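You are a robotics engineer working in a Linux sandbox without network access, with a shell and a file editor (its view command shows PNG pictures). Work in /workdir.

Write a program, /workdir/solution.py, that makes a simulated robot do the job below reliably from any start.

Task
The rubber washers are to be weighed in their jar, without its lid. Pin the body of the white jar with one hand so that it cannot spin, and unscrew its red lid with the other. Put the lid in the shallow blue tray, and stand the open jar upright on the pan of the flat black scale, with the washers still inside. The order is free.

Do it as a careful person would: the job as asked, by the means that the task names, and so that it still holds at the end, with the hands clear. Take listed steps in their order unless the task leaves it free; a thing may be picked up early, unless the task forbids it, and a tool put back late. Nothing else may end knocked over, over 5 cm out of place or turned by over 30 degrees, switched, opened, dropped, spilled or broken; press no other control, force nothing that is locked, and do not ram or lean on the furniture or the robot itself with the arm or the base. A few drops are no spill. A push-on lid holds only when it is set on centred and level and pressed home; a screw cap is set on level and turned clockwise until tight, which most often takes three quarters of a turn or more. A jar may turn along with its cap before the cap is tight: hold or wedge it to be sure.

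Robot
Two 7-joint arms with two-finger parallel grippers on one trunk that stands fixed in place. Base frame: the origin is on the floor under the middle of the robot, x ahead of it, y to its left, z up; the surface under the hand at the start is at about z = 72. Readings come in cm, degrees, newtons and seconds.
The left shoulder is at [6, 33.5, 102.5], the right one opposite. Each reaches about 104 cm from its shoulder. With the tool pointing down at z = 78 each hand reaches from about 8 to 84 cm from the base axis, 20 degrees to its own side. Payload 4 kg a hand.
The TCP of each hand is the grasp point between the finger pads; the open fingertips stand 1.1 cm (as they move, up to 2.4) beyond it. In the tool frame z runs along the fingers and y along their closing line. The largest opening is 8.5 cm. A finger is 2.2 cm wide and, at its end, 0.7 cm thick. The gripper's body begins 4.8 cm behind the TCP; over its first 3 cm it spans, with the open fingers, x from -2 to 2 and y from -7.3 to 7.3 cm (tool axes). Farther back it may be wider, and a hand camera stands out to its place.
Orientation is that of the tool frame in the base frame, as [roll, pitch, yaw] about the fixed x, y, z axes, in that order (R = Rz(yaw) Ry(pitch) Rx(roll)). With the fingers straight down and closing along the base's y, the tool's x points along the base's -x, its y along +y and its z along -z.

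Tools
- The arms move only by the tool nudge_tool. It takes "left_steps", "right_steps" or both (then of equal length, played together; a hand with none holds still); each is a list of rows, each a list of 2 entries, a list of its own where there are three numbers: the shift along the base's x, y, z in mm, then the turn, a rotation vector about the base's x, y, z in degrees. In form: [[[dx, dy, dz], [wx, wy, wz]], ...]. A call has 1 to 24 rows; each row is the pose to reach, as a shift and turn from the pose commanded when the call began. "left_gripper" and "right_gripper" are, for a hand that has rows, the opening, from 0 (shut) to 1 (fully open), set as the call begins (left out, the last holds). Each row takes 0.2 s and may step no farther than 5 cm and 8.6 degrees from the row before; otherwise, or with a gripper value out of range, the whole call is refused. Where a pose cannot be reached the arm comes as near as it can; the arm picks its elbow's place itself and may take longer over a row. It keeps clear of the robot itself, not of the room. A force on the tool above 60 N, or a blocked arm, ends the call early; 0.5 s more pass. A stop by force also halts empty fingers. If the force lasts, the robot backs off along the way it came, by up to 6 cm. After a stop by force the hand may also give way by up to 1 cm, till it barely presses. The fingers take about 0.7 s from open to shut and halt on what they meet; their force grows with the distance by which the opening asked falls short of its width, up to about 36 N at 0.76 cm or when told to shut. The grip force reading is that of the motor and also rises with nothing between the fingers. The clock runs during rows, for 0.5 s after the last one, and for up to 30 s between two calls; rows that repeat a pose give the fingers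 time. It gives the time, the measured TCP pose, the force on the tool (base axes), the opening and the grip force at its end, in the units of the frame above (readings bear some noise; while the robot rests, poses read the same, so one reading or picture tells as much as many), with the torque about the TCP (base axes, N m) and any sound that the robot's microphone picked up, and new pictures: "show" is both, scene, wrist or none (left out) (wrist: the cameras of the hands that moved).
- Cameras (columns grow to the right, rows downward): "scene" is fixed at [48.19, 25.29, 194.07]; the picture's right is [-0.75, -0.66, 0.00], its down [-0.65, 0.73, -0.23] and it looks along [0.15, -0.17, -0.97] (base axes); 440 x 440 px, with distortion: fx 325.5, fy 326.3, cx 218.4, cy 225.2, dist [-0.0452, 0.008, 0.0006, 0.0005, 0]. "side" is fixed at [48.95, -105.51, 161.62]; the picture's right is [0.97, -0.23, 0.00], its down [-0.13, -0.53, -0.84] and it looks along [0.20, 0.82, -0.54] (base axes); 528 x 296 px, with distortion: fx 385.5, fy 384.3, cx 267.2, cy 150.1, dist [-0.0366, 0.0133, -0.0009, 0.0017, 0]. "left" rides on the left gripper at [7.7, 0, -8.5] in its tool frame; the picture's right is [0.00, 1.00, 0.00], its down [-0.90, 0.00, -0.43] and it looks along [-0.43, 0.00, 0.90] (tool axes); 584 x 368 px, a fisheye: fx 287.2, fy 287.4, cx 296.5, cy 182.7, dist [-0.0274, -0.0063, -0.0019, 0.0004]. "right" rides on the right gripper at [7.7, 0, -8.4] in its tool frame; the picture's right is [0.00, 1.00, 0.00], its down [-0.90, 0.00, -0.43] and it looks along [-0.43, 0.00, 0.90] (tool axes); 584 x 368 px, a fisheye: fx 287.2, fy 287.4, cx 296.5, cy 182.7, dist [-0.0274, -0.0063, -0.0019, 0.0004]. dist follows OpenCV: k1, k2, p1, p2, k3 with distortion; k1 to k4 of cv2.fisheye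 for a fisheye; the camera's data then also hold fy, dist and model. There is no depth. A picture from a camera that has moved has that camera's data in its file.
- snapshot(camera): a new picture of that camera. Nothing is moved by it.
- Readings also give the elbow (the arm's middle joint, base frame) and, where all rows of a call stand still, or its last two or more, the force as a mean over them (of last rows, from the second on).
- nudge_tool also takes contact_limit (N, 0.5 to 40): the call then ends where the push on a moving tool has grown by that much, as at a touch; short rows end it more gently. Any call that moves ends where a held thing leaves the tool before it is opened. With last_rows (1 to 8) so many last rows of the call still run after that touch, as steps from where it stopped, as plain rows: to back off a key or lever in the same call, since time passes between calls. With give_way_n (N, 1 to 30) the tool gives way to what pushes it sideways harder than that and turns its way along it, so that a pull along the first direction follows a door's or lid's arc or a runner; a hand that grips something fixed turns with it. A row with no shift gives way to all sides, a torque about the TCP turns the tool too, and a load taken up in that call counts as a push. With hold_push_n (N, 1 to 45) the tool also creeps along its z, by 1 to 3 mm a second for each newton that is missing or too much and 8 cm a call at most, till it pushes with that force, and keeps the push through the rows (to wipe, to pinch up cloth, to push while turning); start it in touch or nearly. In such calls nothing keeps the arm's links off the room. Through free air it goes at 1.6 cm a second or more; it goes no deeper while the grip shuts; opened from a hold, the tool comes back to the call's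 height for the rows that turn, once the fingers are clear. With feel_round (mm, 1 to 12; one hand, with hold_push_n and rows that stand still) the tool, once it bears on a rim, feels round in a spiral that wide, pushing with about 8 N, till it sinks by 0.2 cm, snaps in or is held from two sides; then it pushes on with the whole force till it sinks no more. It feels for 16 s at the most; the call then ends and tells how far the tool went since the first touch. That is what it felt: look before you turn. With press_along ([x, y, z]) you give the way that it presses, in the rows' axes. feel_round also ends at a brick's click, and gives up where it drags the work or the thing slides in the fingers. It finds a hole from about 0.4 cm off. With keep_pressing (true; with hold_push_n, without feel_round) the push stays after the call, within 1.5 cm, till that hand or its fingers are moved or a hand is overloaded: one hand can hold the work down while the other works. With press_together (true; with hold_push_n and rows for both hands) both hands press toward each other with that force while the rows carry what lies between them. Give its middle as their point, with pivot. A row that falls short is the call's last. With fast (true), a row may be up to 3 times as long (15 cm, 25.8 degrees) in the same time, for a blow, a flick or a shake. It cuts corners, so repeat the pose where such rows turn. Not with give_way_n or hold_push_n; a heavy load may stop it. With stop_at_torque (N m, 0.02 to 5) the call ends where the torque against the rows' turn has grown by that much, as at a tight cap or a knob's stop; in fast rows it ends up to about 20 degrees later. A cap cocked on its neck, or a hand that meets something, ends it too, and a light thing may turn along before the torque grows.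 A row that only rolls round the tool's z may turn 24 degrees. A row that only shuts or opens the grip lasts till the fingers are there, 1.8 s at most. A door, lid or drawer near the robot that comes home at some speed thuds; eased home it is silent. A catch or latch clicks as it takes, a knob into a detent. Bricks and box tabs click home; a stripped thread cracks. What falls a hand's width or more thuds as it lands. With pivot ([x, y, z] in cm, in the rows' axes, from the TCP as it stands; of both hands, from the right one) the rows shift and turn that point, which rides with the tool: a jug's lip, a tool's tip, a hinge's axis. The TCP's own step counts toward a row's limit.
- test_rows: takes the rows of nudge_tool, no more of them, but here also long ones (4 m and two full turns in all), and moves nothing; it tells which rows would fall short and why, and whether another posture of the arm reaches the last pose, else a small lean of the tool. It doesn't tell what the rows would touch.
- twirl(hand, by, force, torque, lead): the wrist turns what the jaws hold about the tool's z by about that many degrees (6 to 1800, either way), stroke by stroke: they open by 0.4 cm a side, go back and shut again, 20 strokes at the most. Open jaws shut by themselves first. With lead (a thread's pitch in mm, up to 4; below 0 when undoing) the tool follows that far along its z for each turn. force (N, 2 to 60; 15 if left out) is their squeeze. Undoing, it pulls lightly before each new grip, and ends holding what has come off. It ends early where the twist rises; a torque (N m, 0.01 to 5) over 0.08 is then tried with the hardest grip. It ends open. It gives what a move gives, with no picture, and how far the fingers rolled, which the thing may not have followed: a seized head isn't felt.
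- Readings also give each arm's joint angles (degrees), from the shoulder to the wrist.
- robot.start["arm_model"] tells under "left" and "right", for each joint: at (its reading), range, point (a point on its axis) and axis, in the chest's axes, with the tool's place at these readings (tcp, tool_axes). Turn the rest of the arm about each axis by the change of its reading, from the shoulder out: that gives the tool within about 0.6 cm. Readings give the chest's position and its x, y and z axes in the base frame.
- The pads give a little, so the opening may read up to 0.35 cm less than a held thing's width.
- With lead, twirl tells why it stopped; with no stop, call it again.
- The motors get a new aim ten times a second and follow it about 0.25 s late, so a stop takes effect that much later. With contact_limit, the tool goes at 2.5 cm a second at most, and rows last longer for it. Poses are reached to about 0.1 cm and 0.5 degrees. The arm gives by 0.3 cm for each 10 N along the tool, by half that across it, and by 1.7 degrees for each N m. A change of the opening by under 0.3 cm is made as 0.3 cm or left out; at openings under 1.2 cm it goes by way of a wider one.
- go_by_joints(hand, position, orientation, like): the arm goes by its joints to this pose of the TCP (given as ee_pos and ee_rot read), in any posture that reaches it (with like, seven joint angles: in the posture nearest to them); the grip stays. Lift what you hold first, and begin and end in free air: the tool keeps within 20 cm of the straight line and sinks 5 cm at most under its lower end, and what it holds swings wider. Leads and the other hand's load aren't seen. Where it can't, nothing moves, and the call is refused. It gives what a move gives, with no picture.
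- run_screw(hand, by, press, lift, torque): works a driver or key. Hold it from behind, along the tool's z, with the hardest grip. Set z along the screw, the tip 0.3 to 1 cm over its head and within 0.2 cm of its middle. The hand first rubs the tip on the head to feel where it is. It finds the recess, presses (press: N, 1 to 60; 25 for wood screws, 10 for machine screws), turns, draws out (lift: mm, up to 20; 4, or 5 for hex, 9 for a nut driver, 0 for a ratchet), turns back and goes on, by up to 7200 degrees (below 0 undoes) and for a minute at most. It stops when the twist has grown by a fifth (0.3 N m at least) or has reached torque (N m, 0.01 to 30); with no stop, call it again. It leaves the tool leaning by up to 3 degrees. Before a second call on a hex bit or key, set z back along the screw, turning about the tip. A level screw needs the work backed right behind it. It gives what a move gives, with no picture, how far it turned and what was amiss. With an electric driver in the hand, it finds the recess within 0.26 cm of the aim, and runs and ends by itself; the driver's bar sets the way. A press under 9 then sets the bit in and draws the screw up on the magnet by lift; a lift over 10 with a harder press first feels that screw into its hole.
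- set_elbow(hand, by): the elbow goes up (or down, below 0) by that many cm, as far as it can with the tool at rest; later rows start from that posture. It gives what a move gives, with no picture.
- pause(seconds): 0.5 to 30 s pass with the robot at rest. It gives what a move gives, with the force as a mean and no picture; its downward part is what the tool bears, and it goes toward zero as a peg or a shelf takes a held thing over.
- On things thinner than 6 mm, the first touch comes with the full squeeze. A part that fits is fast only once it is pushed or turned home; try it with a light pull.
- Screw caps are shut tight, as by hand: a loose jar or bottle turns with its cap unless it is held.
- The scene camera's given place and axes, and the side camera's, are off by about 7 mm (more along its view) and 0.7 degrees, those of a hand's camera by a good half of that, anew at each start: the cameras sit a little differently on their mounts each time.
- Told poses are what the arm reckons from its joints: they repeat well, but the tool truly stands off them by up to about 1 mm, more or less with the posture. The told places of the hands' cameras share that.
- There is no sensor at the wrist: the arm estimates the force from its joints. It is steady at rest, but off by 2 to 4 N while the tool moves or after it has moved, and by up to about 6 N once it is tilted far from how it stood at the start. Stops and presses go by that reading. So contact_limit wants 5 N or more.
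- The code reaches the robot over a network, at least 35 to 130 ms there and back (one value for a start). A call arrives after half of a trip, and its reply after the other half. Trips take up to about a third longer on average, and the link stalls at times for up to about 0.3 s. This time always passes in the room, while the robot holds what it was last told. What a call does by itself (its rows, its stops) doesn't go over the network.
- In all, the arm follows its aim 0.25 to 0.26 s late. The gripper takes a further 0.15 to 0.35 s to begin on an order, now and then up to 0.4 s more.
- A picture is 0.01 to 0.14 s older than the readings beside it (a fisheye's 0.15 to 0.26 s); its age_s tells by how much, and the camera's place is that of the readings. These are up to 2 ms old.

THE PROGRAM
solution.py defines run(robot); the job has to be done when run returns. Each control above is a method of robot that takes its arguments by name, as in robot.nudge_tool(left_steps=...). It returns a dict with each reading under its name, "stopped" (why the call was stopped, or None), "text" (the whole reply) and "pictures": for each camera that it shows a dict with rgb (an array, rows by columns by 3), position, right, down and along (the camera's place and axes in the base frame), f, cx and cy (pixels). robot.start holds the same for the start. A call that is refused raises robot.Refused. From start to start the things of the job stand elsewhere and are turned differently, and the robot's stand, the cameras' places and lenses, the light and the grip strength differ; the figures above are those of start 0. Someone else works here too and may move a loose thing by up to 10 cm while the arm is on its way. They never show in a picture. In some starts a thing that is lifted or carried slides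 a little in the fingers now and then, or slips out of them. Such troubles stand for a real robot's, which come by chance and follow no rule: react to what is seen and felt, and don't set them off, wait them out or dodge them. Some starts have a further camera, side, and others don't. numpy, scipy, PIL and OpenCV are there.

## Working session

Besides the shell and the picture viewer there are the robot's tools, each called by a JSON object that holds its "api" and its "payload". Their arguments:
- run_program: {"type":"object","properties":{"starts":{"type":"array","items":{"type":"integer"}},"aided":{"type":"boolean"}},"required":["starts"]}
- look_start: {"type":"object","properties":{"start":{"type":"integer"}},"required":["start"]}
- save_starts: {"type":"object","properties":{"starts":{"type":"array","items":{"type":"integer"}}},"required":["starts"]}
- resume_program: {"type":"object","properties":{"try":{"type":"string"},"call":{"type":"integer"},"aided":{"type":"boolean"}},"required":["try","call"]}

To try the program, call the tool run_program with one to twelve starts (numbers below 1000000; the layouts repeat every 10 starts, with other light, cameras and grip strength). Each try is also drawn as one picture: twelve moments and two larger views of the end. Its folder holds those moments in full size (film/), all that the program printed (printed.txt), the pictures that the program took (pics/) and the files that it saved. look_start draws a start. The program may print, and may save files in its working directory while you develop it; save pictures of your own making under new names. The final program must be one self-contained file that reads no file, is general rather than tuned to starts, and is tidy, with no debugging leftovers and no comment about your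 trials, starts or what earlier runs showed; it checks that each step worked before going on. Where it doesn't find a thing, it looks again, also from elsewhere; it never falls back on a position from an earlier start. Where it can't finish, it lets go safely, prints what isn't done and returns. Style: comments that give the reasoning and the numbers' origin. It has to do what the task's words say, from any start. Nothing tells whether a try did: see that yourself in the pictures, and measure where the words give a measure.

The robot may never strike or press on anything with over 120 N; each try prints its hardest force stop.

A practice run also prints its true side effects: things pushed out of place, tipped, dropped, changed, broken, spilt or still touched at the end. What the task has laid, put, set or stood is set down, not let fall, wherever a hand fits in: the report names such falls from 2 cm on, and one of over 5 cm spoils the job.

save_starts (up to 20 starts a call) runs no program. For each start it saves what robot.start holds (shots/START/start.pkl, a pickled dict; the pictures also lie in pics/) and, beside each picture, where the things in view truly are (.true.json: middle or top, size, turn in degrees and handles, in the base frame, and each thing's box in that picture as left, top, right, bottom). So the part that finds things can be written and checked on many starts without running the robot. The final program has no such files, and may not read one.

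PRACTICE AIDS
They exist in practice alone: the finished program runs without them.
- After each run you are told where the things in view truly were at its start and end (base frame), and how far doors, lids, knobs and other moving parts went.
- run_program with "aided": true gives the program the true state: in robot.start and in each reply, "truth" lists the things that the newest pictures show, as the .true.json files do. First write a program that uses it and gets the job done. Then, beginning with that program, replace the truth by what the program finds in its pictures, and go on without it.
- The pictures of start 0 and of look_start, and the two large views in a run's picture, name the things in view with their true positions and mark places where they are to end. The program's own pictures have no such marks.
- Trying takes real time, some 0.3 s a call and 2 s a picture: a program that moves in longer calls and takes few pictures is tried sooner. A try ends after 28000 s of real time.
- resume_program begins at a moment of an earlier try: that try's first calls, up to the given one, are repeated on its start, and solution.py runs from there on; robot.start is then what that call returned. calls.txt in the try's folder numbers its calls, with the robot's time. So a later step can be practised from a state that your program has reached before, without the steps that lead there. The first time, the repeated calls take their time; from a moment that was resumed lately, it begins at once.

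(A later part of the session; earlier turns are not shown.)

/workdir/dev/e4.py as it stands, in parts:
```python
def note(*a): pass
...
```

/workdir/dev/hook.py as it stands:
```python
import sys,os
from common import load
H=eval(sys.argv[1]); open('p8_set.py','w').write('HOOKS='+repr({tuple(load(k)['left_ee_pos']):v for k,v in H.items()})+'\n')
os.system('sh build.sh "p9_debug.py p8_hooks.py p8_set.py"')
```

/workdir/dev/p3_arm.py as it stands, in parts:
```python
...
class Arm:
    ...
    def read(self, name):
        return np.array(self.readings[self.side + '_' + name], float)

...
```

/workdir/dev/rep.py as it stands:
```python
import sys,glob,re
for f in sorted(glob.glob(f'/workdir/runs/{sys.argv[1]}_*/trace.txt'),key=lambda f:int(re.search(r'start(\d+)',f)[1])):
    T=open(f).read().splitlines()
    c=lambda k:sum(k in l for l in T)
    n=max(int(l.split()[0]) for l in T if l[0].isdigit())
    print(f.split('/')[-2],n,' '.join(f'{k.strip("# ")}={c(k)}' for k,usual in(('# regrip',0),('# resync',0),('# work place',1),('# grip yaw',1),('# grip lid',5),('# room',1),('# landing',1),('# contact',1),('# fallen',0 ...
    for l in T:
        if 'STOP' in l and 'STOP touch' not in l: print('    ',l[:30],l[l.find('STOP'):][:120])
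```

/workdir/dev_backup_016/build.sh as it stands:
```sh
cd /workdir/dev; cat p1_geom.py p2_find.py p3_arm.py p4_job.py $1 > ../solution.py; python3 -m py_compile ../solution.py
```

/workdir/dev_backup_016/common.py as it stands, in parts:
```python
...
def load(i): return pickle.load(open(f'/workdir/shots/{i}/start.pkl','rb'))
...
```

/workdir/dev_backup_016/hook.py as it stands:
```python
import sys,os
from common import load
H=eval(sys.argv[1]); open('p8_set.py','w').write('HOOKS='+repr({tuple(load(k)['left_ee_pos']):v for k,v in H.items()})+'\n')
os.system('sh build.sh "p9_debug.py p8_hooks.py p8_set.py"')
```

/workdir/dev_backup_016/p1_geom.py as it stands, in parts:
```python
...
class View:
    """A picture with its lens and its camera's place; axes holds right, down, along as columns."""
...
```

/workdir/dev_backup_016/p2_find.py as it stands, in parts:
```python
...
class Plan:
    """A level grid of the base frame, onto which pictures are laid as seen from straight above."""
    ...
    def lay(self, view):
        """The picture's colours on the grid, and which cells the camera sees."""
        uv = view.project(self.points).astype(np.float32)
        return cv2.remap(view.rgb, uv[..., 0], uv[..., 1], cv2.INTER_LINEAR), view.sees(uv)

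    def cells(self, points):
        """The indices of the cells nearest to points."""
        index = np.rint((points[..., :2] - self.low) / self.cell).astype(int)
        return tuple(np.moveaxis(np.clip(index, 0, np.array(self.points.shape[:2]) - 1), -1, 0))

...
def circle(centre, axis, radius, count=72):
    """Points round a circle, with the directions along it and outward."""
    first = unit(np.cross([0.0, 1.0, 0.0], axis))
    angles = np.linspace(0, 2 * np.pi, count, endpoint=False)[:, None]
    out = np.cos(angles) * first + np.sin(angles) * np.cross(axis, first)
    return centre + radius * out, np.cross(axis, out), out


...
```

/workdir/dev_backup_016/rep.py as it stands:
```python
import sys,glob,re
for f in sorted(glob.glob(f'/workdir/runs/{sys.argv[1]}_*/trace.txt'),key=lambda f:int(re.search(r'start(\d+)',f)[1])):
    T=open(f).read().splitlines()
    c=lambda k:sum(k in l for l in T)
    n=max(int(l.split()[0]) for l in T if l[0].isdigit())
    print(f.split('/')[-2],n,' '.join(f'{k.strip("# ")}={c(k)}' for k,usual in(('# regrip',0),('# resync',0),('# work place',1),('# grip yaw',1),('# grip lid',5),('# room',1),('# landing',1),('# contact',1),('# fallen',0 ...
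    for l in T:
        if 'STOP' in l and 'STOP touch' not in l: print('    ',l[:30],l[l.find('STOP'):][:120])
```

```bash
cd /workdir/dev; python3 rep.py 020; cat > q2.py <<'EOF'
import glob,pickle,sys,re
import numpy as np
for f in sorted(glob.glob('/workdir/runs/%s*/log.pkl'%sys.argv[1])):
    L=pickle.load(open(f,'rb'))
    R=[e for e in L if len(e)==3 and e[2] and 'right_joint angles' in e[2]]
    sw=[i for i,e in enumerate(R) if e[0]=='go_by_joints']
    Q=np.array([r['right_joint angles'] for n,k,r in R[sw[0]:]]); QL=np.array([r['left_joint angles'] for n,k,r in R])
    print(f.split('/')[3],'swings',len(sw),'min elbow',min(r['right_elbow'][2] for n,k,r in R),'R',Q.min(0).round().astype(int).tolist(),Q.max(0).round().astype(int).tolist(),'L',QL.min(0).round().astype(int).tolist(),QL.max(0).round().astype(int).tolist())
EOF
python3 q2.py 020; grep -E "^[0-9]+ [0-9.]+ r|#" ../runs/020_start13/trace.txt | cut -c1-200 | head -90
```

```text
020_start12 131 regrip=1 work place=2 grip yaw=2 EXTRA=0 ['True [-0.24, -0.02, 7.94]'] OK
020_start13 128 work place=3 EXTRA=0 ['True [0.09, -0.13, 8.18]'] OK
020_start14 113 EXTRA=0 ['True [0.05, -0.18, 8.17]'] OK
020_start23 114 EXTRA=0 ['True [0.08, -0.14, 8.14]'] OK
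020_start12 swings 1 min elbow 118.6 R [-9, 26, -13, 100, -42, -82, -53] [26, 67, 14, 133, 94, -38, 18] L [-20, -10, -40, 43, -16, 33, -107] [15, 69, -17, 112, 20, 87, 143]
020_start13 swings 1 min elbow 117.28 R [-14, 32, -18, 89, -42, -81, -58] [17, 69, 9, 135, 96, -33, 24] L [-15, 21, -48, 40, -37, 32, -108] [43, 69, 4, 87, 20, 90, 148]
020_start14 swings 1 min elbow 115.89 R [-38, 32, -58, 103, -47, -92, -39] [8, 72, -26, 130, 82, -21, 36] L [-1, 9, -29, 58, -46, 38, -103] [22, 62, 17, 97, 8, 85, 148]
020_start23 swings 1 min elbow 117.91 R [-10, 27, -14, 93, -41, -74, -55] [21, 68, -1, 124, 94, -32, 22] L [-10, 18, -46, 31, -38, 43, -91] [23, 72, 4, 84, 13, 96, 143]
  # mount left [-0.7, -0.38, 0.62] 0.96
  # mount right [-0.39, 0.46, 0.34] 0.88
  # lid [68.96, -4.81, 80.3] 0.96 0.83
  # scale [83.65, -36.6, 83.8, 178.73] 0.93
  # tray [76.98, 23.63, 75.5, 175.09] 0.67 1.00
  # mount left [-0.69, -0.37, 0.62] 1.00
  # tray [77.53, 24.48, 75.5, 174.86] 0.88 1.00
  # room 8.75
  # grip yaw 65.00
5 12.9 r 1 [48.35, -24.7, 108.05] [179.9, 0.1, 179.9] F [-0.7, 0.3, -0.7] w 8.51 0 q [-28, 28, -64, 79, 25, 88, 146] 
6 24.7 r 0 [64.99, -13.36, 107.97] [179.5, -67.9, 65.6] F [-0.6, 0.8, 1.1] w 8.51 0 q [-2, 32, 9, 95, 96, -68, -58] 
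7 26.7 r 7 [64.99, -13.28, 88.33] [179.3, -68.0, 65.8] F [-0.2, 0.4, 3.0] w 8.51 0 q [-3, 52, 7, 101, 82, -68, -29] 
  # mount right [-0.39, 0.46, 0.34] 0.92
  # lid [69.04, -4.85, 80.54] 0.98 0.99
10 30.4 r 5 [66.52, -10.14, 80.58] [179.5, -67.9, 65.7] F [-0.6, 0.4, 2.5] w 8.51 0 q [-1, 63, 4, 96, 77, -65, -23] 
  # mount right [-0.39, 0.45, 0.33] 0.92
  # lid [68.98, -4.95, 80.38] 0.98 1.00
13 36.5 r 14 [68.85, -5.29, 76.38] [179.5, -67.9, 65.7] F [-0.4, 1.3, 2.5] w 8.51 0 q [4, 69, 3, 89, 72, -62, -23] 
  # mount right [-0.39, 0.46, 0.33] 0.92
  # lid [69.03, -5.07, 80.41] 0.98 0.96
16 40.8 r 1 [68.85, -5.3, 76.4] [-179.8, -68.0, 65.0] F [-1.1, 1.0, 2.5] w 7.92 47 q [3, 69, 3, 89, 72, -62, -23] 
  # work place [50.98, -9.95, 80.38]
17 42.0 r 3 [68.79, -5.29, 77.61] [-179.9, -68.0, 65.0] F [-0.5, 1.9, 0.5] w 7.92 47 q [3, 68, 3, 90, 72, -62, -24] 
18 45.2 r 13 [50.74, -10.35, 77.61] [-179.9, -67.9, 60.1] F [0.1, 1.3, 1.4] w 7.92 46 q [-2, 66, 3, 129, 60, -77, 12] 
19 48.1 r 24 [50.82, -10.25, 76.89] [-180.0, -68.3, 60.3] F [-0.6, 0.8, 4.2] w 7.92 48 q [-2, 67, 4, 128, 60, -78, 12] STOP touch
20 49.6 r 18 [50.79, -10.26, 76.86] [-180.0, -68.3, 60.3] F [-1.1, 0.0, 4.5] w 7.92 47 q [-2, 67, 4, 128, 60, -78, 12] STOP touch
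21 50.5 r 1 [50.8, -10.26, 76.87] [-180.0, -68.3, 60.3] F [-1.1, 0.0, 4.3] w 7.92 47 q [-2, 67, 4, 128, 60, -78, 12] 
  # pinned [50.97, -9.98, 80.89] [-0.01, -0.02, 1.0] 0.97
  # work place [51.97, -6.98, 80.89]
24 53.0 r 3 [50.74, -10.3, 78.02] [-180.0, -68.2, 60.3] F [-0.2, -0.6, 0.7] w 7.92 48 q [-2, 65, 3, 129, 60, -78, 12] 
25 54.3 r 3 [51.76, -7.22, 78.0] [-179.8, -68.1, 59.7] F [-0.8, 0.2, 1.1] w 7.92 47 q [2, 65, 1, 127, 55, -76, 10] 
26 57.7 r 24 [51.81, -7.27, 77.0] [-179.9, -68.2, 59.7] F [-0.2, 0.1, 4.5] w 7.92 48 q [2, 67, 0, 127, 55, -76, 11] STOP touch
27 59.3 r 14 [51.8, -7.3, 76.98] [179.9, -68.5, 59.9] F [-1.2, 1.1, 6.3] w 7.92 48 q [2, 67, 0, 126, 55, -76, 12] STOP touch
28 60.1 r 1 [51.8, -7.29, 76.97] [-179.7, -68.2, 59.6] F [-0.6, 1.2, 7.4] w 7.92 48 q [2, 67, 0, 126, 55, -76, 11] 
  # pinned [51.98, -7.02, 80.99] [-0.01, -0.02, 1.0] 0.97
  # work place [47.98, -15.02, 80.99]
31 62.6 r 3 [51.71, -7.38, 78.07] [-179.5, -68.0, 59.4] F [-1.2, 0.7, 1.6] w 7.92 47 q [2, 65, 0, 128, 55, -75, 10] 
32 64.4 r 6 [47.74, -15.36, 78.04] [-179.5, -68.0, 59.3] F [-0.6, 1.7, 2.7] w 7.92 47 q [-9, 66, 7, 133, 68, -81, 16] 
33 69.3 r 24 [47.81, -15.35, 76.4] [-179.8, -68.0, 59.6] F [0.6, 2.2, 4.1] w 7.92 47 q [-9, 69, 7, 131, 68, -81, 18] STOP touch
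34 70.6 r 7 [47.78, -15.38, 76.39] [-179.8, -68.0, 59.6] F [0.8, 2.2, 4.4] w 7.92 47 q [-9, 69, 7, 132, 68, -81, 18] STOP touch
35 71.4 r 1 [47.78, -15.38, 76.4] [-179.7, -68.0, 59.6] F [0.7, 2.1, 4.1] w 7.92 47 q [-9, 69, 7, 132, 68, -81, 18] 
  # pinned [47.97, -15.09, 80.42] [-0.0, -0.02, 1.0] 0.97
  # lid [48.0, -15.0, 80.37] 0.98 0.97
  # grip lid [47.95, -15.04, 80.29] 0.97 0.00
  # pull 0.18
  # grip lid [48.14, -14.72, 80.36] 0.96 0.00
  # pull 0.28
  # grip lid [48.15, -14.75, 80.43] 0.96 0.00
  # pull 0.23
  # grip lid [48.14, -14.71, 80.5] 0.97 0.00
  # pull -0.01
  # grip lid [48.12, -14.73, 80.6] 0.96 0.65
  # pull 0.01
  # pull -0.01
  # lid place [68.03, 20.98, 73.98]
  # landing 0.93 0.06
  # lid [68.01, 21.03, 73.89] 0.97 0.96
  # in hand [0.23, 0.32, -0.03] 0.97
113 180.5 r 3 [47.71, -15.37, 80.88] [-179.6, -67.9, 59.5] F [1.2, 1.1, 1.3] w 7.81 41 q [-10, 61, 6, 135, 70, -78, 14] 
114 183.7 r 13 [66.1, -17.78, 80.87] [-179.5, -67.7, -2.8] F [-2.0, -1.0, 1.4] w 7.81 41 q [15, 61, -17, 122, -29, -76, 12] 
115 185.7 r 7 [66.09, -17.81, 90.14] [-179.5, -67.8, -2.7] F [-0.3, -0.7, -0.4] w 7.81 42 q [14, 46, -18, 124, -35, -65, 18] 
  # scale [84.16, -36.05, 83.88, 180.15] 0.88
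  # in hand [0.39, -0.02, -0.03] 0.97
118 192.1 r 18 [85.17, -36.09, 90.2] [-179.6, -67.8, -2.2] F [-0.5, 1.0, 1.0] w 7.81 42 q [-12, 54, -15, 94, -6, -35, 16] 
  # in hand [0.38, -0.07, -0.05] 1.00
121 194.7 r 3 [85.17, -35.98, 89.0] [-179.5, -67.8, -2.3] F [-1.0, -1.3, 2.7] w 7.81 42 q [-12, 55, -15, 94, -6, -36, 16] 
122 198.1 r 18 [85.21, -36.0, 88.19] [-179.5, -67.8, -2.3] F [-0.9, 0.4, 4.4] w 7.81 41 q [-12, 56, -15, 94, -5, -37, 16] STOP touch
123 200.1 r 10 [85.21, -36.0, 88.19] [-179.4, -67.9, -2.4] F [-1.0, 0.2, 4.2] w 7.81 41 q [-12, 56, -15, 94, -5, -37, 16] STOP touch
124 200.8 r 1 [85.21, -36.0, 88.19] [-179.4, -67.9, -2.4] F [-1.1, 0.3, 3.9] w 7.81 41 q [-12, 56, -15, 94, -5, -37, 16] 
  # contact -0.04
125 202.0 r 1 [85.21, -36.0, 88.17] [-179.4, -67.9, -2.4] F [-1.0, 0.3, 3.3] w 8.51 0 q [-12, 56, -15, 94, -5, -37, 16] 
126 204.6 r 10 [79.64, -35.82, 92.16] [-179.4, -67.9, -2.4] F [-0.4, -0.8, 1.4] w 8.51 0 q [-13, 48, -16, 106, -6, -41, 15] 
127 205.8 r 3 [76.16, -35.71, 100.2] [-179.4, -67.9, -2.4] F [-0.7, -1.0, 1.9] w 8.51 0 q [-14, 35, -16, 110, -8, -33, 14] 
128 207.8 r 7 [66.42, -17.38, 98.12] [-179.5, -67.9, -2.4] F [-0.3, -1.0, 2.2] w 8.51 0 q [17, 33, -14, 122, -42, -52, 24] 
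  # mount right [-0.39, 0.45, 0.34] 0.92
  # scale [84.2, -35.83, 83.88, 181.32] 0.73
  # rim [86.09, -35.92, 92.07] 1.00 1.00
  # on pan True [0.09, -0.13, 8.18]
  # tray [77.49, 24.46, 75.58, 174.82] 0.85 1.00
  # lid [68.12, 21.08, 74.63] 0.96 1.00
```

View /workdir/runs/020_start13/film.png

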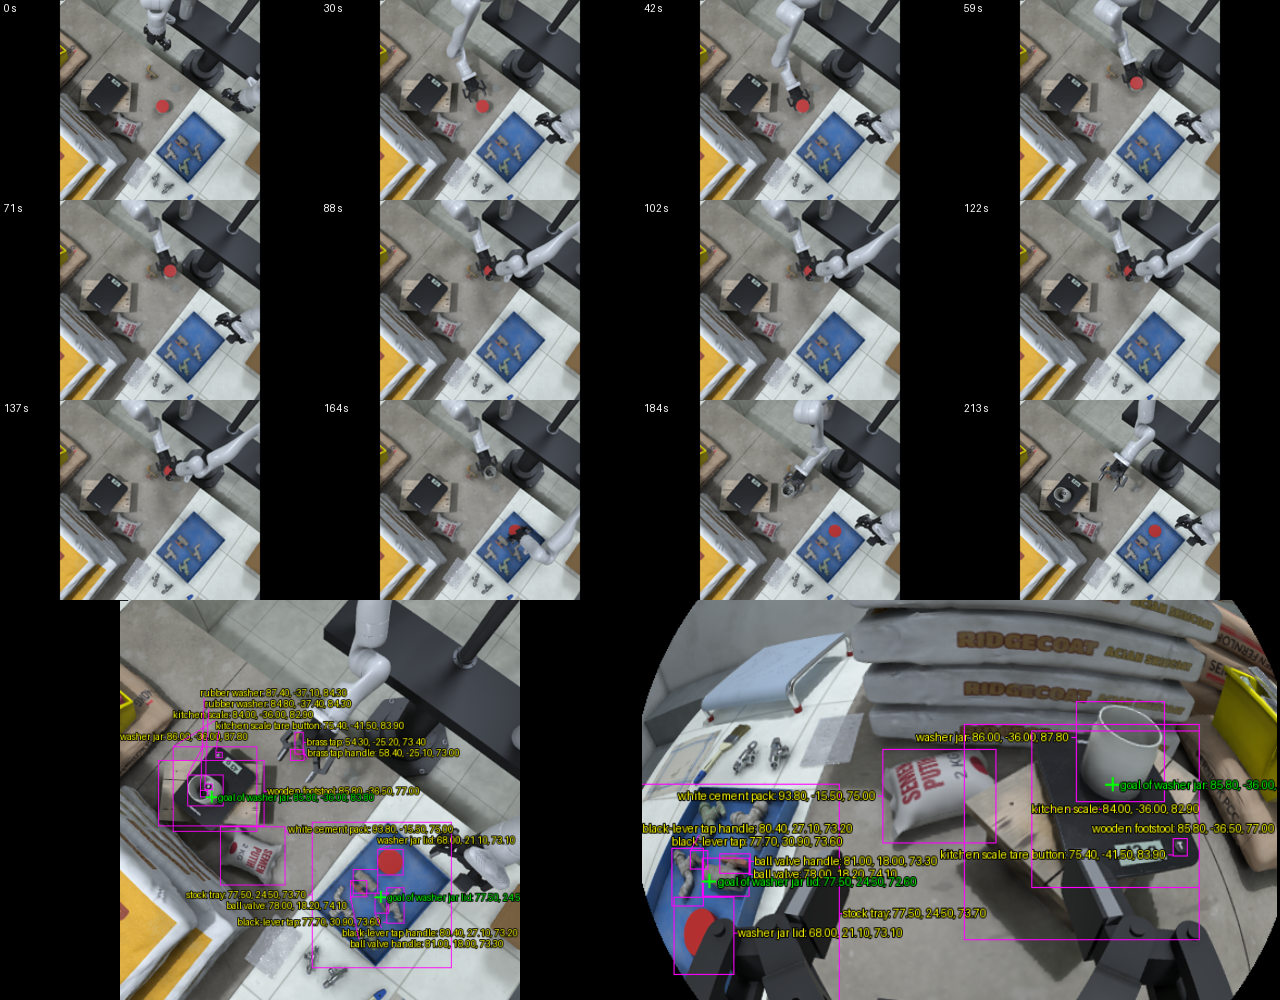

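```bash
cd /workdir; ls runs/020_start13/pics | head -20; grep -E "^[0-9]+ [0-9.]+ r|#|TRUE" runs/020_start12/trace.txt | cut -c1-170 | sed -n 10,60p
```

```text
000_left.json
000_left.png
000_right.json
000_right.png
000_scene.json
000_scene.png
000_side.json
000_side.png
005_left.json
005_left.png
011_right.json
011_right.png
015_right.json
015_right.png
019_right.json
019_right.png
029_right.json
029_right.png
038_right.json
038_right.png
  # tray [54.56, 22.82, 75.5, 169.74] 0.72 0.76
  # mount left [-0.1, -0.28, 0.32] 1.00
  # tray [55.5, 22.94, 75.5, 169.88] 0.85 0.90
  # room 8.60
  # grip yaw 65.00
5 12.7 r 1 [42.09, -18.7, 108.01] [180.0, 0.1, 179.8] F [0.4, -0.2, -0.3] w 8.52 0 q [-20, 18, -58, 87, 16, 83, 142] 
6 23.5 r 0 [60.03, -13.84, 107.94] [179.5, -68.0, 65.5] F [1.2, 0.8, -0.3] w 8.52 0 q [1, 26, 14, 105, 94, -70, -53] 
      TRUE wooden footstool [80.8, -36.5, 77.0] -55.0 0
      TRUE white cement pack [88.8, -15.5, 75.0] None None
7 25.5 r 7 [60.05, -13.86, 88.28] [179.3, -68.1, 65.7] F [0.5, 2.0, 0.3] w 8.52 0 q [-2, 50, 10, 111, 80, -72, -21] 
  # mount right [-0.0, 0.33, 0.5] 0.91
  # lid [63.96, -5.03, 80.45] 0.98 1.00
10 29.4 r 5 [61.49, -10.34, 80.42] [179.4, -68.1, 65.6] F [0.9, 0.3, -0.3] w 8.52 0 q [1, 61, 8, 107, 72, -70, -14] 
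  # mount right [0.0, 0.33, 0.5] 0.91
  # lid [63.99, -5.06, 80.42] 0.98 1.00
13 35.3 r 14 [63.77, -5.42, 76.45] [179.4, -68.0, 65.6] F [0.8, 0.0, 0.9] w 8.52 0 q [6, 67, 6, 100, 66, -67, -15] 
  # mount right [-0.0, 0.33, 0.49] 0.91
  # lid [63.98, -5.11, 80.4] 0.98 0.96
16 39.6 r 1 [63.82, -5.48, 76.45] [179.4, -68.0, 65.6] F [0.9, 0.0, 0.9] w 7.92 40 q [6, 67, 6, 100, 66, -67, -15] 
  # work place [55.99, -0.06, 80.42]
17 40.9 r 3 [63.82, -5.37, 77.63] [179.4, -68.0, 65.6] F [0.5, 0.7, -0.5] w 7.92 40 q [6, 66, 6, 101, 67, -67, -15] 
      TRUE washer jar [64.0, -4.9, 77.2] -70.0 0
      TRUE washer jar lid [64.0, -4.9, 80.7] -70.0 0
18 42.9 r 7 [55.83, -0.45, 77.7] [179.9, -68.0, 60.1] F [2.4, -0.1, 1.0] w 7.92 41 q [13, 64, 2, 119, 47, -71, 1] 
      TRUE washer jar [56.0, -0.1, 76.0] -74.0 0
      TRUE washer jar lid [56.0, -0.1, 79.5] -74.0 0
19 44.4 r 24 [55.8, -0.44, 77.7] [180.0, -68.0, 60.1] F [2.4, 0.3, 0.0] w 7.92 41 q [13, 64, 1, 119, 47, -71, 1] STOP touch
20 45.9 r 24 [55.8, -0.44, 77.7] [180.0, -68.0, 60.1] F [2.6, 0.4, -0.5] w 7.92 40 q [13, 64, 1, 119, 47, -71, 1] STOP touch
21 46.7 r 1 [55.79, -0.45, 77.75] [-179.8, -67.9, 59.9] F [2.3, 0.4, -1.8] w 7.92 40 q [13, 64, 1, 119, 47, -71, 1] 
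  # pinned [56.02, -0.14, 80.52] [0.0, -0.01, 1.0] 0.99
  # regrip
24 49.1 r 1 [55.81, -0.43, 77.8] [-179.9, -68.0, 60.0] F [2.4, 0.4, -1.3] w 8.52 0 q [13, 64, 1, 119, 47, -71, 1] 
25 51.7 r 10 [53.05, -5.16, 81.8] [-179.9, -68.0, 60.0] F [1.5, 1.9, -1.6] w 8.52 0 q [8, 58, 3, 127, 54, -73, 3] 
26 52.9 r 3 [51.23, -8.21, 89.74] [180.0, -67.9, 60.0] F [1.6, 1.9, -2.9] w 8.52 0 q [4, 44, 5, 133, 62, -70, -5] 
  # mount right [-0.0, 0.32, 0.5] 0.99
  # lid [55.91, -0.15, 80.44] 0.97 0.94
  # grip yaw 60.00
29 56.2 r 1 [51.23, -8.32, 88.51] [-179.9, -68.1, 60.0] F [0.4, 1.1, -0.4] w 8.52 0 q [3, 46, 5, 133, 61, -71, -3] 
  # lid [55.93, -0.16, 80.45] 0.97 0.97
32 59.1 r 5 [52.95, -5.22, 80.55] [-179.9, -68.1, 60.1] F [-0.3, 0.4, -0.6] w 8.52 0 q [7, 60, 3, 127, 53, -74, 4] 
  # lid [55.96, -0.16, 80.44] 0.98 0.99
35 63.7 r 14 [55.78, -0.51, 76.51] [-179.8, -68.0, 60.0] F [0.9, 0.8, 1.1] w 8.52 0 q [12, 66, 1, 118, 47, -71, 2] 
  # lid [55.97, -0.22, 80.43] 0.97 0.96
38 66.7 r 1 [55.7, -0.48, 76.55] [-179.9, -68.0, 60.0] F [1.1, 0.8, 1.0] w 7.92 41 q [12, 66, 1, 118, 47, -71, 3] 
  # work place [55.96, -0.16, 80.44]
  # pinned [55.93, -0.13, 80.41] [0.0, -0.01, 1.0] 0.94
  # lid [55.97, 0.02, 80.38] 0.98 0.99
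  # grip lid [56.0, -0.05, 80.33] 0.99 0.00
      TRUE washer jar lid [56.1, -0.2, 79.6] -4.0 0
      TRUE washer jar [56.0, -0.1, 76.3] -72.0 0
      TRUE washer jar lid [56.0, -0.1, 79.9] -4.0 0
```

```bash
cd /workdir; grep -E "TRUE washer jar \[|pinned|work place" runs/020_start13/trace.txt | head -20; python3 - <<'EOF'
import sys; sys.path.insert(0,'/workdir/dev')
import pickle, numpy as np, cv2
src=open('/workdir/dev/p1_geom.py').read()+open('/workdir/dev/p2_find.py').read()
exec(src+'\ndef note(*a): pass\n')
L=pickle.load(open('/workdir/runs/020_start13/log.pkl','rb'))
st=L[0][2]
out=[]
for n in ('right','left','scene'):
    v=View(st['pictures'][n]); P=Plan((30,-35),(80,15),72.0,0.125); rgb,seen=P.lay(v); im=np.ascontiguousarray(np.clip(rgb*1.3,0,255).astype(np.uint8))
    for c in ((51,-10),(52,-7),(48,-15),(55,-1)):
        i=P.cells(np.array([c[0],c[1],72.0])); cv2.circle(im,(int(i[1]),int(i[0])),32,(255,0,0),1)
    out.append(im)
cv2.imwrite('/tmp/a.png',np.hstack(out)[...,::-1])
EOF
```

```text
      TRUE washer jar [69.0, -5.0, 76.0] -70.0 0
  # work place [50.98, -9.95, 80.38]
      TRUE washer jar [68.9, -4.9, 77.2] -70.0 0
      TRUE washer jar [50.9, -10.0, 77.2] -75.0 0
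      TRUE washer jar [51.0, -9.9, 76.5] -75.0 0
  # pinned [50.97, -9.98, 80.89] [-0.01, -0.02, 1.0] 0.97
  # work place [51.97, -6.98, 80.89]
      TRUE washer jar [50.9, -9.9, 77.6] -75.0 0
      TRUE washer jar [51.9, -6.9, 77.6] -75.0 0
      TRUE washer jar [52.0, -6.9, 76.6] -75.0 0
  # pinned [51.98, -7.02, 80.99] [-0.01, -0.02, 1.0] 0.97
  # work place [47.98, -15.02, 80.99]
      TRUE washer jar [51.9, -7.0, 77.7] -75.0 0
      TRUE washer jar [47.9, -15.0, 77.7] -75.0 0
      TRUE washer jar [48.0, -15.0, 76.0] -75.0 0
  # pinned [47.97, -15.09, 80.42] [-0.0, -0.02, 1.0] 0.97
      TRUE washer jar [48.1, -14.8, 76.0] -69.0 0
      TRUE washer jar [48.1, -14.8, 76.2] -69.0 0
      TRUE washer jar [48.1, -14.9, 76.0] -69.0 0
      TRUE washer jar [48.2, -14.7, 76.0] -69.0 0
```

View /tmp/a.png

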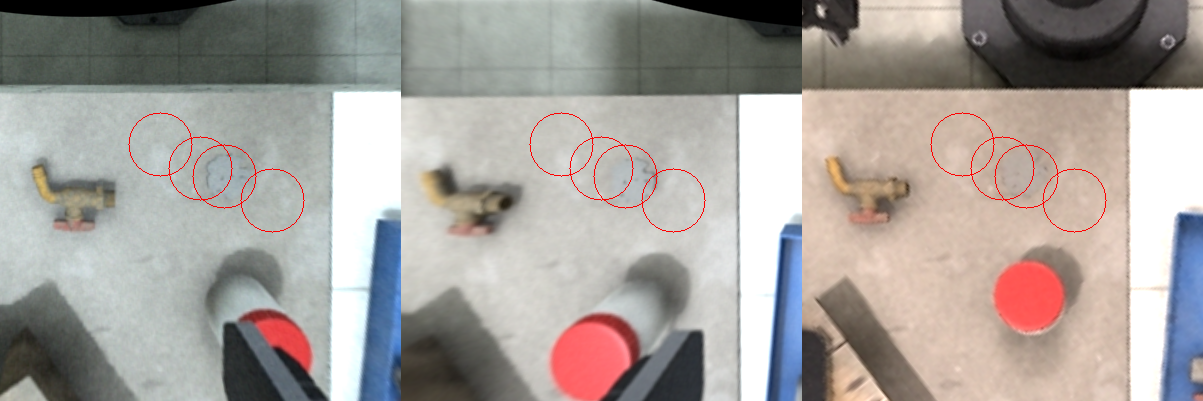

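```bash
cd /workdir/dev; python3 hook.py "{30:[('stalejar',[8,-6])], 31:[('jar',(0.5,80.8))], 32:[('jar',(1,80.8))], 33:[('stalejar',[-7,7]),('jar',(0.2,80.8))], 35:[('stalescale',[-5,3])]}"; tail -3 ../solution.py | cut -c1-200
```

```text
    hooks(self, HOOKS.get(tuple(self.robot.start['left_ee_pos']), [])); _do(self)
Job.do = do
HOOKS={(40.21, 22.25, 112.81): [('stalejar', [8, -6])], (39.16, 24.15, 110.43): [('jar', (0.5, 80.8))], (51.41, 17.42, 103.5): [('jar', (1, 80.8))], (43.87, 13.78, 105.63): [('stalejar', [-7, 7]), ('j
```

{"api": "run_program", "payload": {"starts": [30,31,32,33,35], "aided": true}}

```text
start 30: the program ran to its end; ended at 219 s after 139 calls; force stops 0; side effects: none; picture: runs/021_start30/film.png
truly, at the start (base frame, cm): washer jar middle [69.0, 0.0, 76.0], turned -70.0 degrees; washer jar lid middle [69.0, 0.0, 79.5], turned -70.0 degrees; stock tray middle [68.4, 41.7, 73.7], turned 50.0 degrees; kitchen scale pan top [85.8, -31.0, 83.8], turned -90.0 degrees; brass tap middle [54.3, -20.2, 73.4], turned -91.0 degrees; brass tap handle middle [58.4, -20.1, 73.0], turned to 0.0 degrees (shut 0.0, open 90.0); round-knob tap handle middle [53.5, 34.6, 73.7], turned to 0.0 degrees (shut 0.0, open 90.0); round-knob tap middle [56.7, 37.5, 73.7], turned 132.0 degrees
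truly, at the end (base frame, cm): washer jar middle [85.3, -31.2, 87.8], turned -127.0 degrees; washer jar lid middle [71.5, 51.8, 73.1], turned -77.0 degrees; stock tray middle [68.4, 41.7, 73.7], turned 50.0 degrees; kitchen scale pan top [85.8, -31.0, 83.8], turned -90.0 degrees; brass tap handle middle [58.4, -20.1, 73.0], turned to 0.0 degrees (shut 0.0, open 90.0); brass tap middle [54.3, -20.2, 73.4], turned -91.0 degrees; kitchen scale tare button middle [75.4, -36.5, 83.9], slid to -0.0 (shut 0.0, open 0.2); kitchen scale middle [84.0, -31.0, 82.9], turned -90.0 degrees; rubber washer middle [83.9, -32.8, 84.3], turned -125.0 degrees; wooden footstool middle [85.8, -31.5, 77.0], turned -55.0 degrees; round-knob tap middle [56.7, 37.5, 73.7], turned 132.0 degrees; round-knob tap handle middle [53.5, 34.6, 73.7], turned to 0.0 degrees (shut 0.0, open 90.0); ball valve middle [63.0, 44.9, 74.1], turned 141.0 degrees; ball valve handle middle [61.1, 42.6, 73.3], turned to -0.0 degrees (shut 0.0, open 90.0); white cement pack middle [93.8, -10.5, 75.0]; tee-handled tap handle middle [62.5, 28.0, 73.5], turned to 0.0 degrees (shut 0.0, open 90.0)
truly, parts that move: brass tap handle turns from 0 (shut) to 90 (open) degrees: 0 at the start, 0 to 0 on the way, 0 at the end; round-knob tap handle turns from 0 (shut) to 90 (open) degrees: 0 at the start, 0 to 0 on the way, 0 at the end; ball valve handle turns from 0 (shut) to 90 (open) degrees: 0 at the start, 0 to 0 on the way, -0 at the end; tee-handled tap handle turns from 0 (shut) to 90 (open) degrees: 0 at the start, 0 to 0 on the way, 0 at the end; black-lever tap handle turns from 0 (shut) to 90 (open) degrees: 0 at the start, 0 to 0 on the way, 0 at the end; kitchen scale tare button slides from 0 (shut) to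 2 (open) mm: -0 at the start, -0 to -0 on the way, -0 at the end
The lid lies in the tray, and the open jar stands on the scale.

start 31: the program ran to its end; ended at 308 s after 181 calls; force stops 0; side effects: washer jar tipped; washer tipped; washer tipped; washer tipped; washer tipped; spilled 39 ml or g; picture: runs/021_start31/film.png
truly, at the start (base frame, cm): washer jar middle [59.0, 5.0, 76.0], turned -70.0 degrees; washer jar lid middle [59.0, 5.0, 79.5], turned -70.0 degrees; stock tray middle [57.5, 50.0, 73.7], turned 89.0 degrees; kitchen scale pan top [75.8, -26.0, 83.8], turned -90.0 degrees; kitchen scale tare button middle [65.4, -31.5, 83.9], slid to -0.0 (shut 0.0, open 0.2); brass tap handle middle [48.4, -15.1, 73.0], turned to 0.0 degrees (shut 0.0, open 90.0); brass tap middle [44.3, -15.2, 73.4], turned -91.0 degrees; kitchen scale middle [74.0, -26.0, 82.9], turned -90.0 degrees; wooden footstool middle [75.8, -26.5, 77.0], turned -55.0 degrees; round-knob tap handle middle [50.6, 35.0, 73.7], turned to 0.0 degrees (shut 0.0, open 90.0); round-knob tap middle [51.1, 39.4, 73.7], turned 171.0 degrees; ball valve handle middle [51.3, 46.0, 73.3], turned to 0.0 degrees (shut 0.0, open 90.0); tee-handled tap handle middle [61.6, 35.6, 73.5], turned to 0.0 degrees (shut 0.0, open 90.0)
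truly, at the end (base frame, cm): washer jar middle [64.4, -2.9, 76.0], turned -82.0 degrees; washer jar lid middle [53.3, 59.6, 73.1], turned -160.0 degrees; stock tray middle [57.5, 50.0, 73.7], turned 89.0 degrees; kitchen scale pan top [75.8, -26.0, 83.8], turned -90.0 degrees; kitchen scale tare button middle [65.4, -31.5, 83.9], slid to -0.0 (shut 0.0, open 0.2); ball valve middle [51.3, 49.0, 74.1], turned -180.0 degrees; brass tap middle [44.3, -15.2, 73.4], turned -91.0 degrees; brass tap handle middle [48.4, -15.1, 73.0], turned to 0.0 degrees (shut 0.0, open 90.0); ball valve handle middle [51.3, 46.0, 73.3], turned to -0.0 degrees (shut 0.0, open 90.0); kitchen scale middle [74.0, -26.0, 82.9], turned -90.0 degrees; round-knob tap middle [51.1, 39.4, 73.7], turned 171.0 degrees; round-knob tap handle middle [50.6, 35.0, 73.7], turned to 0.0 degrees (shut 0.0, open 90.0); black-lever tap handle middle [60.3, 47.3, 73.2], turned to 0.0 degrees (shut 0.0, open 90.0); black-lever tap middle [63.9, 50.3, 73.6], turned 153.0 degrees; wooden footstool middle [75.8, -26.5, 77.0], turned -55.0 degrees; tee-handled tap handle middle [61.6, 35.6, 73.5], turned to 0.0 degrees (shut 0.0, open 90.0)
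truly, parts that move: kitchen scale tare button slides from 0 (shut) to 2 (open) mm: -0 at the start, -0 to -0 on the way, -0 at the end; brass tap handle turns from 0 (shut) to 90 (open) degrees: 0 at the start, 0 to 0 on the way, 0 at the end; round-knob tap handle turns from 0 (shut) to 90 (open) degrees: 0 at the start, 0 to 0 on the way, 0 at the end; ball valve handle turns from 0 (shut) to 90 (open) degrees: 0 at the start, 0 to 0 on the way, -0 at the end; tee-handled tap handle turns from 0 (shut) to 90 (open) degrees: 0 at the start, 0 to 0 on the way, 0 at the end; black-lever tap handle turns from 0 (shut) to 90 (open) degrees: 0 at the start, 0 to 0 on the way, 0 at the end
Stopped: the jar could not be gripped. Not done: the open jar on the scale.

start 32: the program ran to its end; ended at 272 s after 172 calls; force stops 0; side effects: none; picture: runs/021_start32/film.png
truly, at the start (base frame, cm): washer jar middle [64.0, -5.0, 76.0], turned -70.0 degrees; washer jar lid middle [64.0, -5.0, 79.5], turned -70.0 degrees; stock tray middle [55.5, 22.8, 73.7], turned 170.0 degrees; kitchen scale pan top [80.8, -36.0, 83.8], turned -90.0 degrees; brass tap middle [49.3, -25.2, 73.4], turned -91.0 degrees; ball valve middle [55.4, 16.5, 74.1], turned -99.0 degrees; brass tap handle middle [53.4, -25.1, 73.0], turned to 0.0 degrees (shut 0.0, open 90.0); ball valve handle middle [58.4, 16.0, 73.3], turned to 0.0 degrees (shut 0.0, open 90.0); black-lever tap handle middle [58.6, 25.1, 73.2], turned to 0.0 degrees (shut 0.0, open 90.0); black-lever tap middle [56.2, 29.1, 73.6], turned -127.0 degrees; round-knob tap middle [64.9, 14.7, 73.7], turned -108.0 degrees; kitchen scale tare button middle [70.4, -41.5, 83.9], slid to -0.0 (shut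 0.0, open 0.2); round-knob tap handle middle [69.1, 13.5, 73.7], turned to 0.0 degrees (shut 0.0, open 90.0); tee-handled tap middle [67.3, 27.3, 73.8], turned -135.0 degrees; tee-handled tap handle middle [70.3, 24.5, 73.5], turned to 0.0 degrees (shut 0.0, open 90.0); kitchen scale middle [79.0, -36.0, 82.9], turned -90.0 degrees
truly, at the end (base frame, cm): washer jar middle [80.7, -35.7, 87.8], turned -145.0 degrees; washer jar lid middle [46.0, 20.5, 73.1], turned -140.0 degrees; stock tray middle [55.5, 22.8, 73.7], turned 170.0 degrees; kitchen scale pan top [80.8, -36.0, 83.8], turned -90.0 degrees; brass tap handle middle [53.4, -25.1, 73.0], turned to 0.0 degrees (shut 0.0, open 90.0); brass tap middle [49.3, -25.2, 73.4], turned -91.0 degrees; kitchen scale tare button middle [70.4, -41.5, 83.9], slid to -0.0 (shut 0.0, open 0.2); kitchen scale middle [79.0, -36.0, 82.9], turned -90.0 degrees; rubber washer middle [81.2, -34.7, 84.3], turned -132.0 degrees; rubber washer middle [78.9, -37.3, 84.3], turned -126.0 degrees; rubber washer middle [81.7, -37.3, 84.3], turned -136.0 degrees; wooden footstool middle [80.8, -36.5, 77.0], turned -55.0 degrees; white cement pack middle [88.8, -15.5, 75.0]; ball valve middle [55.4, 16.5, 74.1], turned -99.0 degrees; black-lever tap middle [56.2, 29.1, 73.6], turned -127.0 degrees; black-lever tap handle middle [58.6, 25.1, 73.2], turned to 0.0 degrees (shut 0.0, open 90.0)
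truly, parts that move: brass tap handle turns from 0 (shut) to 90 (open) degrees: 0 at the start, 0 to 0 on the way, 0 at the end; ball valve handle turns from 0 (shut) to 90 (open) degrees: 0 at the start, 0 to 0 on the way, 0 at the end; black-lever tap handle turns from 0 (shut) to 90 (open) degrees: 0 at the start, 0 to 0 on the way, 0 at the end; kitchen scale tare button slides from 0 (shut) to 2 (open) mm: -0 at the start, -0 to -0 on the way, -0 at the end; round-knob tap handle turns from 0 (shut) to 90 (open) degrees: 0 at the start, 0 to 0 on the way, 0 at the end; tee-handled tap handle turns from 0 (shut) to 90 (open) degrees: 0 at the start, 0 to 0 on the way, 0 at the end
The lid lies in the tray, and the open jar stands on the scale.

start 33: the program ran to its end; ended at 214 s after 145 calls; force stops 0; side effects: none; picture: runs/021_start33/film.png
truly, at the start (base frame, cm): washer jar middle [69.0, -5.0, 76.0], turned -70.0 degrees; washer jar lid middle [69.0, -5.0, 79.5], turned -70.0 degrees; stock tray middle [77.5, 24.5, 73.7], turned 175.0 degrees; kitchen scale pan top [85.8, -36.0, 83.8], turned -90.0 degrees; brass tap middle [54.3, -25.2, 73.4], turned -91.0 degrees; brass tap handle middle [58.4, -25.1, 73.0], turned to 0.0 degrees (shut 0.0, open 90.0)
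truly, at the end (base frame, cm): washer jar middle [85.7, -35.7, 87.8], turned -100.0 degrees; washer jar lid middle [68.1, 21.1, 73.1], turned -141.0 degrees; stock tray middle [77.5, 24.5, 73.7], turned 175.0 degrees; kitchen scale pan top [85.8, -36.0, 83.8], turned -90.0 degrees; brass tap handle middle [58.4, -25.1, 73.0], turned to 0.0 degrees (shut 0.0, open 90.0); brass tap middle [54.3, -25.2, 73.4], turned -91.0 degrees; kitchen scale tare button middle [75.4, -41.5, 83.9], slid to -0.0 (shut 0.0, open 0.2); kitchen scale middle [84.0, -36.0, 82.9], turned -90.0 degrees; rubber washer middle [84.2, -37.0, 84.3], turned -81.0 degrees; rubber washer middle [86.0, -38.3, 84.3], turned -81.0 degrees; wooden footstool middle [85.8, -36.5, 77.0], turned -55.0 degrees; white cement pack middle [93.8, -15.5, 75.0]; ball valve middle [78.0, 18.2, 74.1], turned -94.0 degrees; black-lever tap middle [77.7, 30.9, 73.6], turned -122.0 degrees; black-lever tap handle middle [80.4, 27.1, 73.2], turned to 0.0 degrees (shut 0.0, open 90.0); ball valve handle middle [81.0, 18.0, 73.3], turned to -0.0 degrees (shut 0.0, open 90.0)
truly, parts that move: brass tap handle turns from 0 (shut) to 90 (open) degrees: 0 at the start, 0 to 0 on the way, 0 at the end; black-lever tap handle turns from 0 (shut) to 90 (open) degrees: 0 at the start, 0 to 0 on the way, 0 at the end; ball valve handle turns from 0 (shut) to 90 (open) degrees: 0 at the start, 0 to 0 on the way, -0 at the end; kitchen scale tare button slides from 0 (shut) to 2 (open) mm: -0 at the start, -0 to -0 on the way, -0 at the end; round-knob tap handle turns from 0 (shut) to 90 (open) degrees: 0 at the start, 0 to 0 on the way, 0 at the end; tee-handled tap handle turns from 0 (shut) to 90 (open) degrees: 0 at the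 start, 0 to 0 on the way, 0 at the end
The lid lies in the tray, and the open jar stands on the scale.

start 35: the program ran to its end; ended at 188 s after 117 calls; force stops 0; side effects: none; picture: runs/021_start35/film.png
truly, at the start (base frame, cm): washer jar middle [64.0, 0.0, 76.0], turned -70.0 degrees; washer jar lid middle [64.0, 0.0, 79.5], turned -70.0 degrees; stock tray middle [63.2, 40.2, 73.7], turned -113.0 degrees; kitchen scale pan top [80.8, -31.0, 83.8], turned -90.0 degrees; brass tap middle [49.3, -20.2, 73.4], turned -91.0 degrees; brass tap handle middle [53.4, -20.1, 73.0], turned to 0.0 degrees (shut 0.0, open 90.0); kitchen scale tare button middle [70.4, -36.5, 83.9], slid to -0.0 (shut 0.0, open 0.2)
truly, at the end (base frame, cm): washer jar middle [75.7, -27.5, 87.8], turned -124.0 degrees; washer jar lid middle [63.5, 29.9, 73.1], turned -149.0 degrees; stock tray middle [63.2, 40.2, 73.7], turned -113.0 degrees; kitchen scale pan top [80.8, -31.0, 83.8], turned -90.0 degrees; brass tap handle middle [53.4, -20.1, 73.0], turned to 0.0 degrees (shut 0.0, open 90.0); brass tap middle [49.3, -20.2, 73.4], turned -91.0 degrees; rubber washer middle [74.7, -29.0, 84.3], turned -124.0 degrees; rubber washer middle [77.2, -28.5, 84.3], turned -124.0 degrees; kitchen scale tare button middle [70.4, -36.5, 83.9], slid to -0.0 (shut 0.0, open 0.2); kitchen scale middle [79.0, -31.0, 82.9], turned -90.0 degrees; black-lever tap middle [57.2, 42.3, 73.6], turned -49.0 degrees; black-lever tap handle middle [61.6, 43.8, 73.2], turned to 0.0 degrees (shut 0.0, open 90.0); wooden footstool middle [80.8, -31.5, 77.0], turned -55.0 degrees; white cement pack middle [88.8, -10.5, 75.0]; ball valve middle [69.4, 38.7, 74.1],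 turned -22.0 degrees; tee-handled tap middle [61.4, 52.7, 73.8], turned -58.0 degrees
truly, parts that move: brass tap handle turns from 0 (shut) to 90 (open) degrees: 0 at the start, 0 to 0 on the way, 0 at the end; kitchen scale tare button slides from 0 (shut) to 2 (open) mm: -0 at the start, -0 to -0 on the way, -0 at the end; black-lever tap handle turns from 0 (shut) to 90 (open) degrees: 0 at the start, 0 to 0 on the way, 0 at the end; ball valve handle turns from 0 (shut) to 90 (open) degrees: 0 at the start, 0 to 0 on the way, -0 at the end; tee-handled tap handle turns from 0 (shut) to 90 (open) degrees: 0 at the start, 0 to 0 on the way, 0 at the end; round-knob tap handle turns from 0 (shut) to 90 (open) degrees: 0 at the start, 0 to 0 on the way, 0 at the end
The lid lies in the tray, and the open jar stands on the scale.
```

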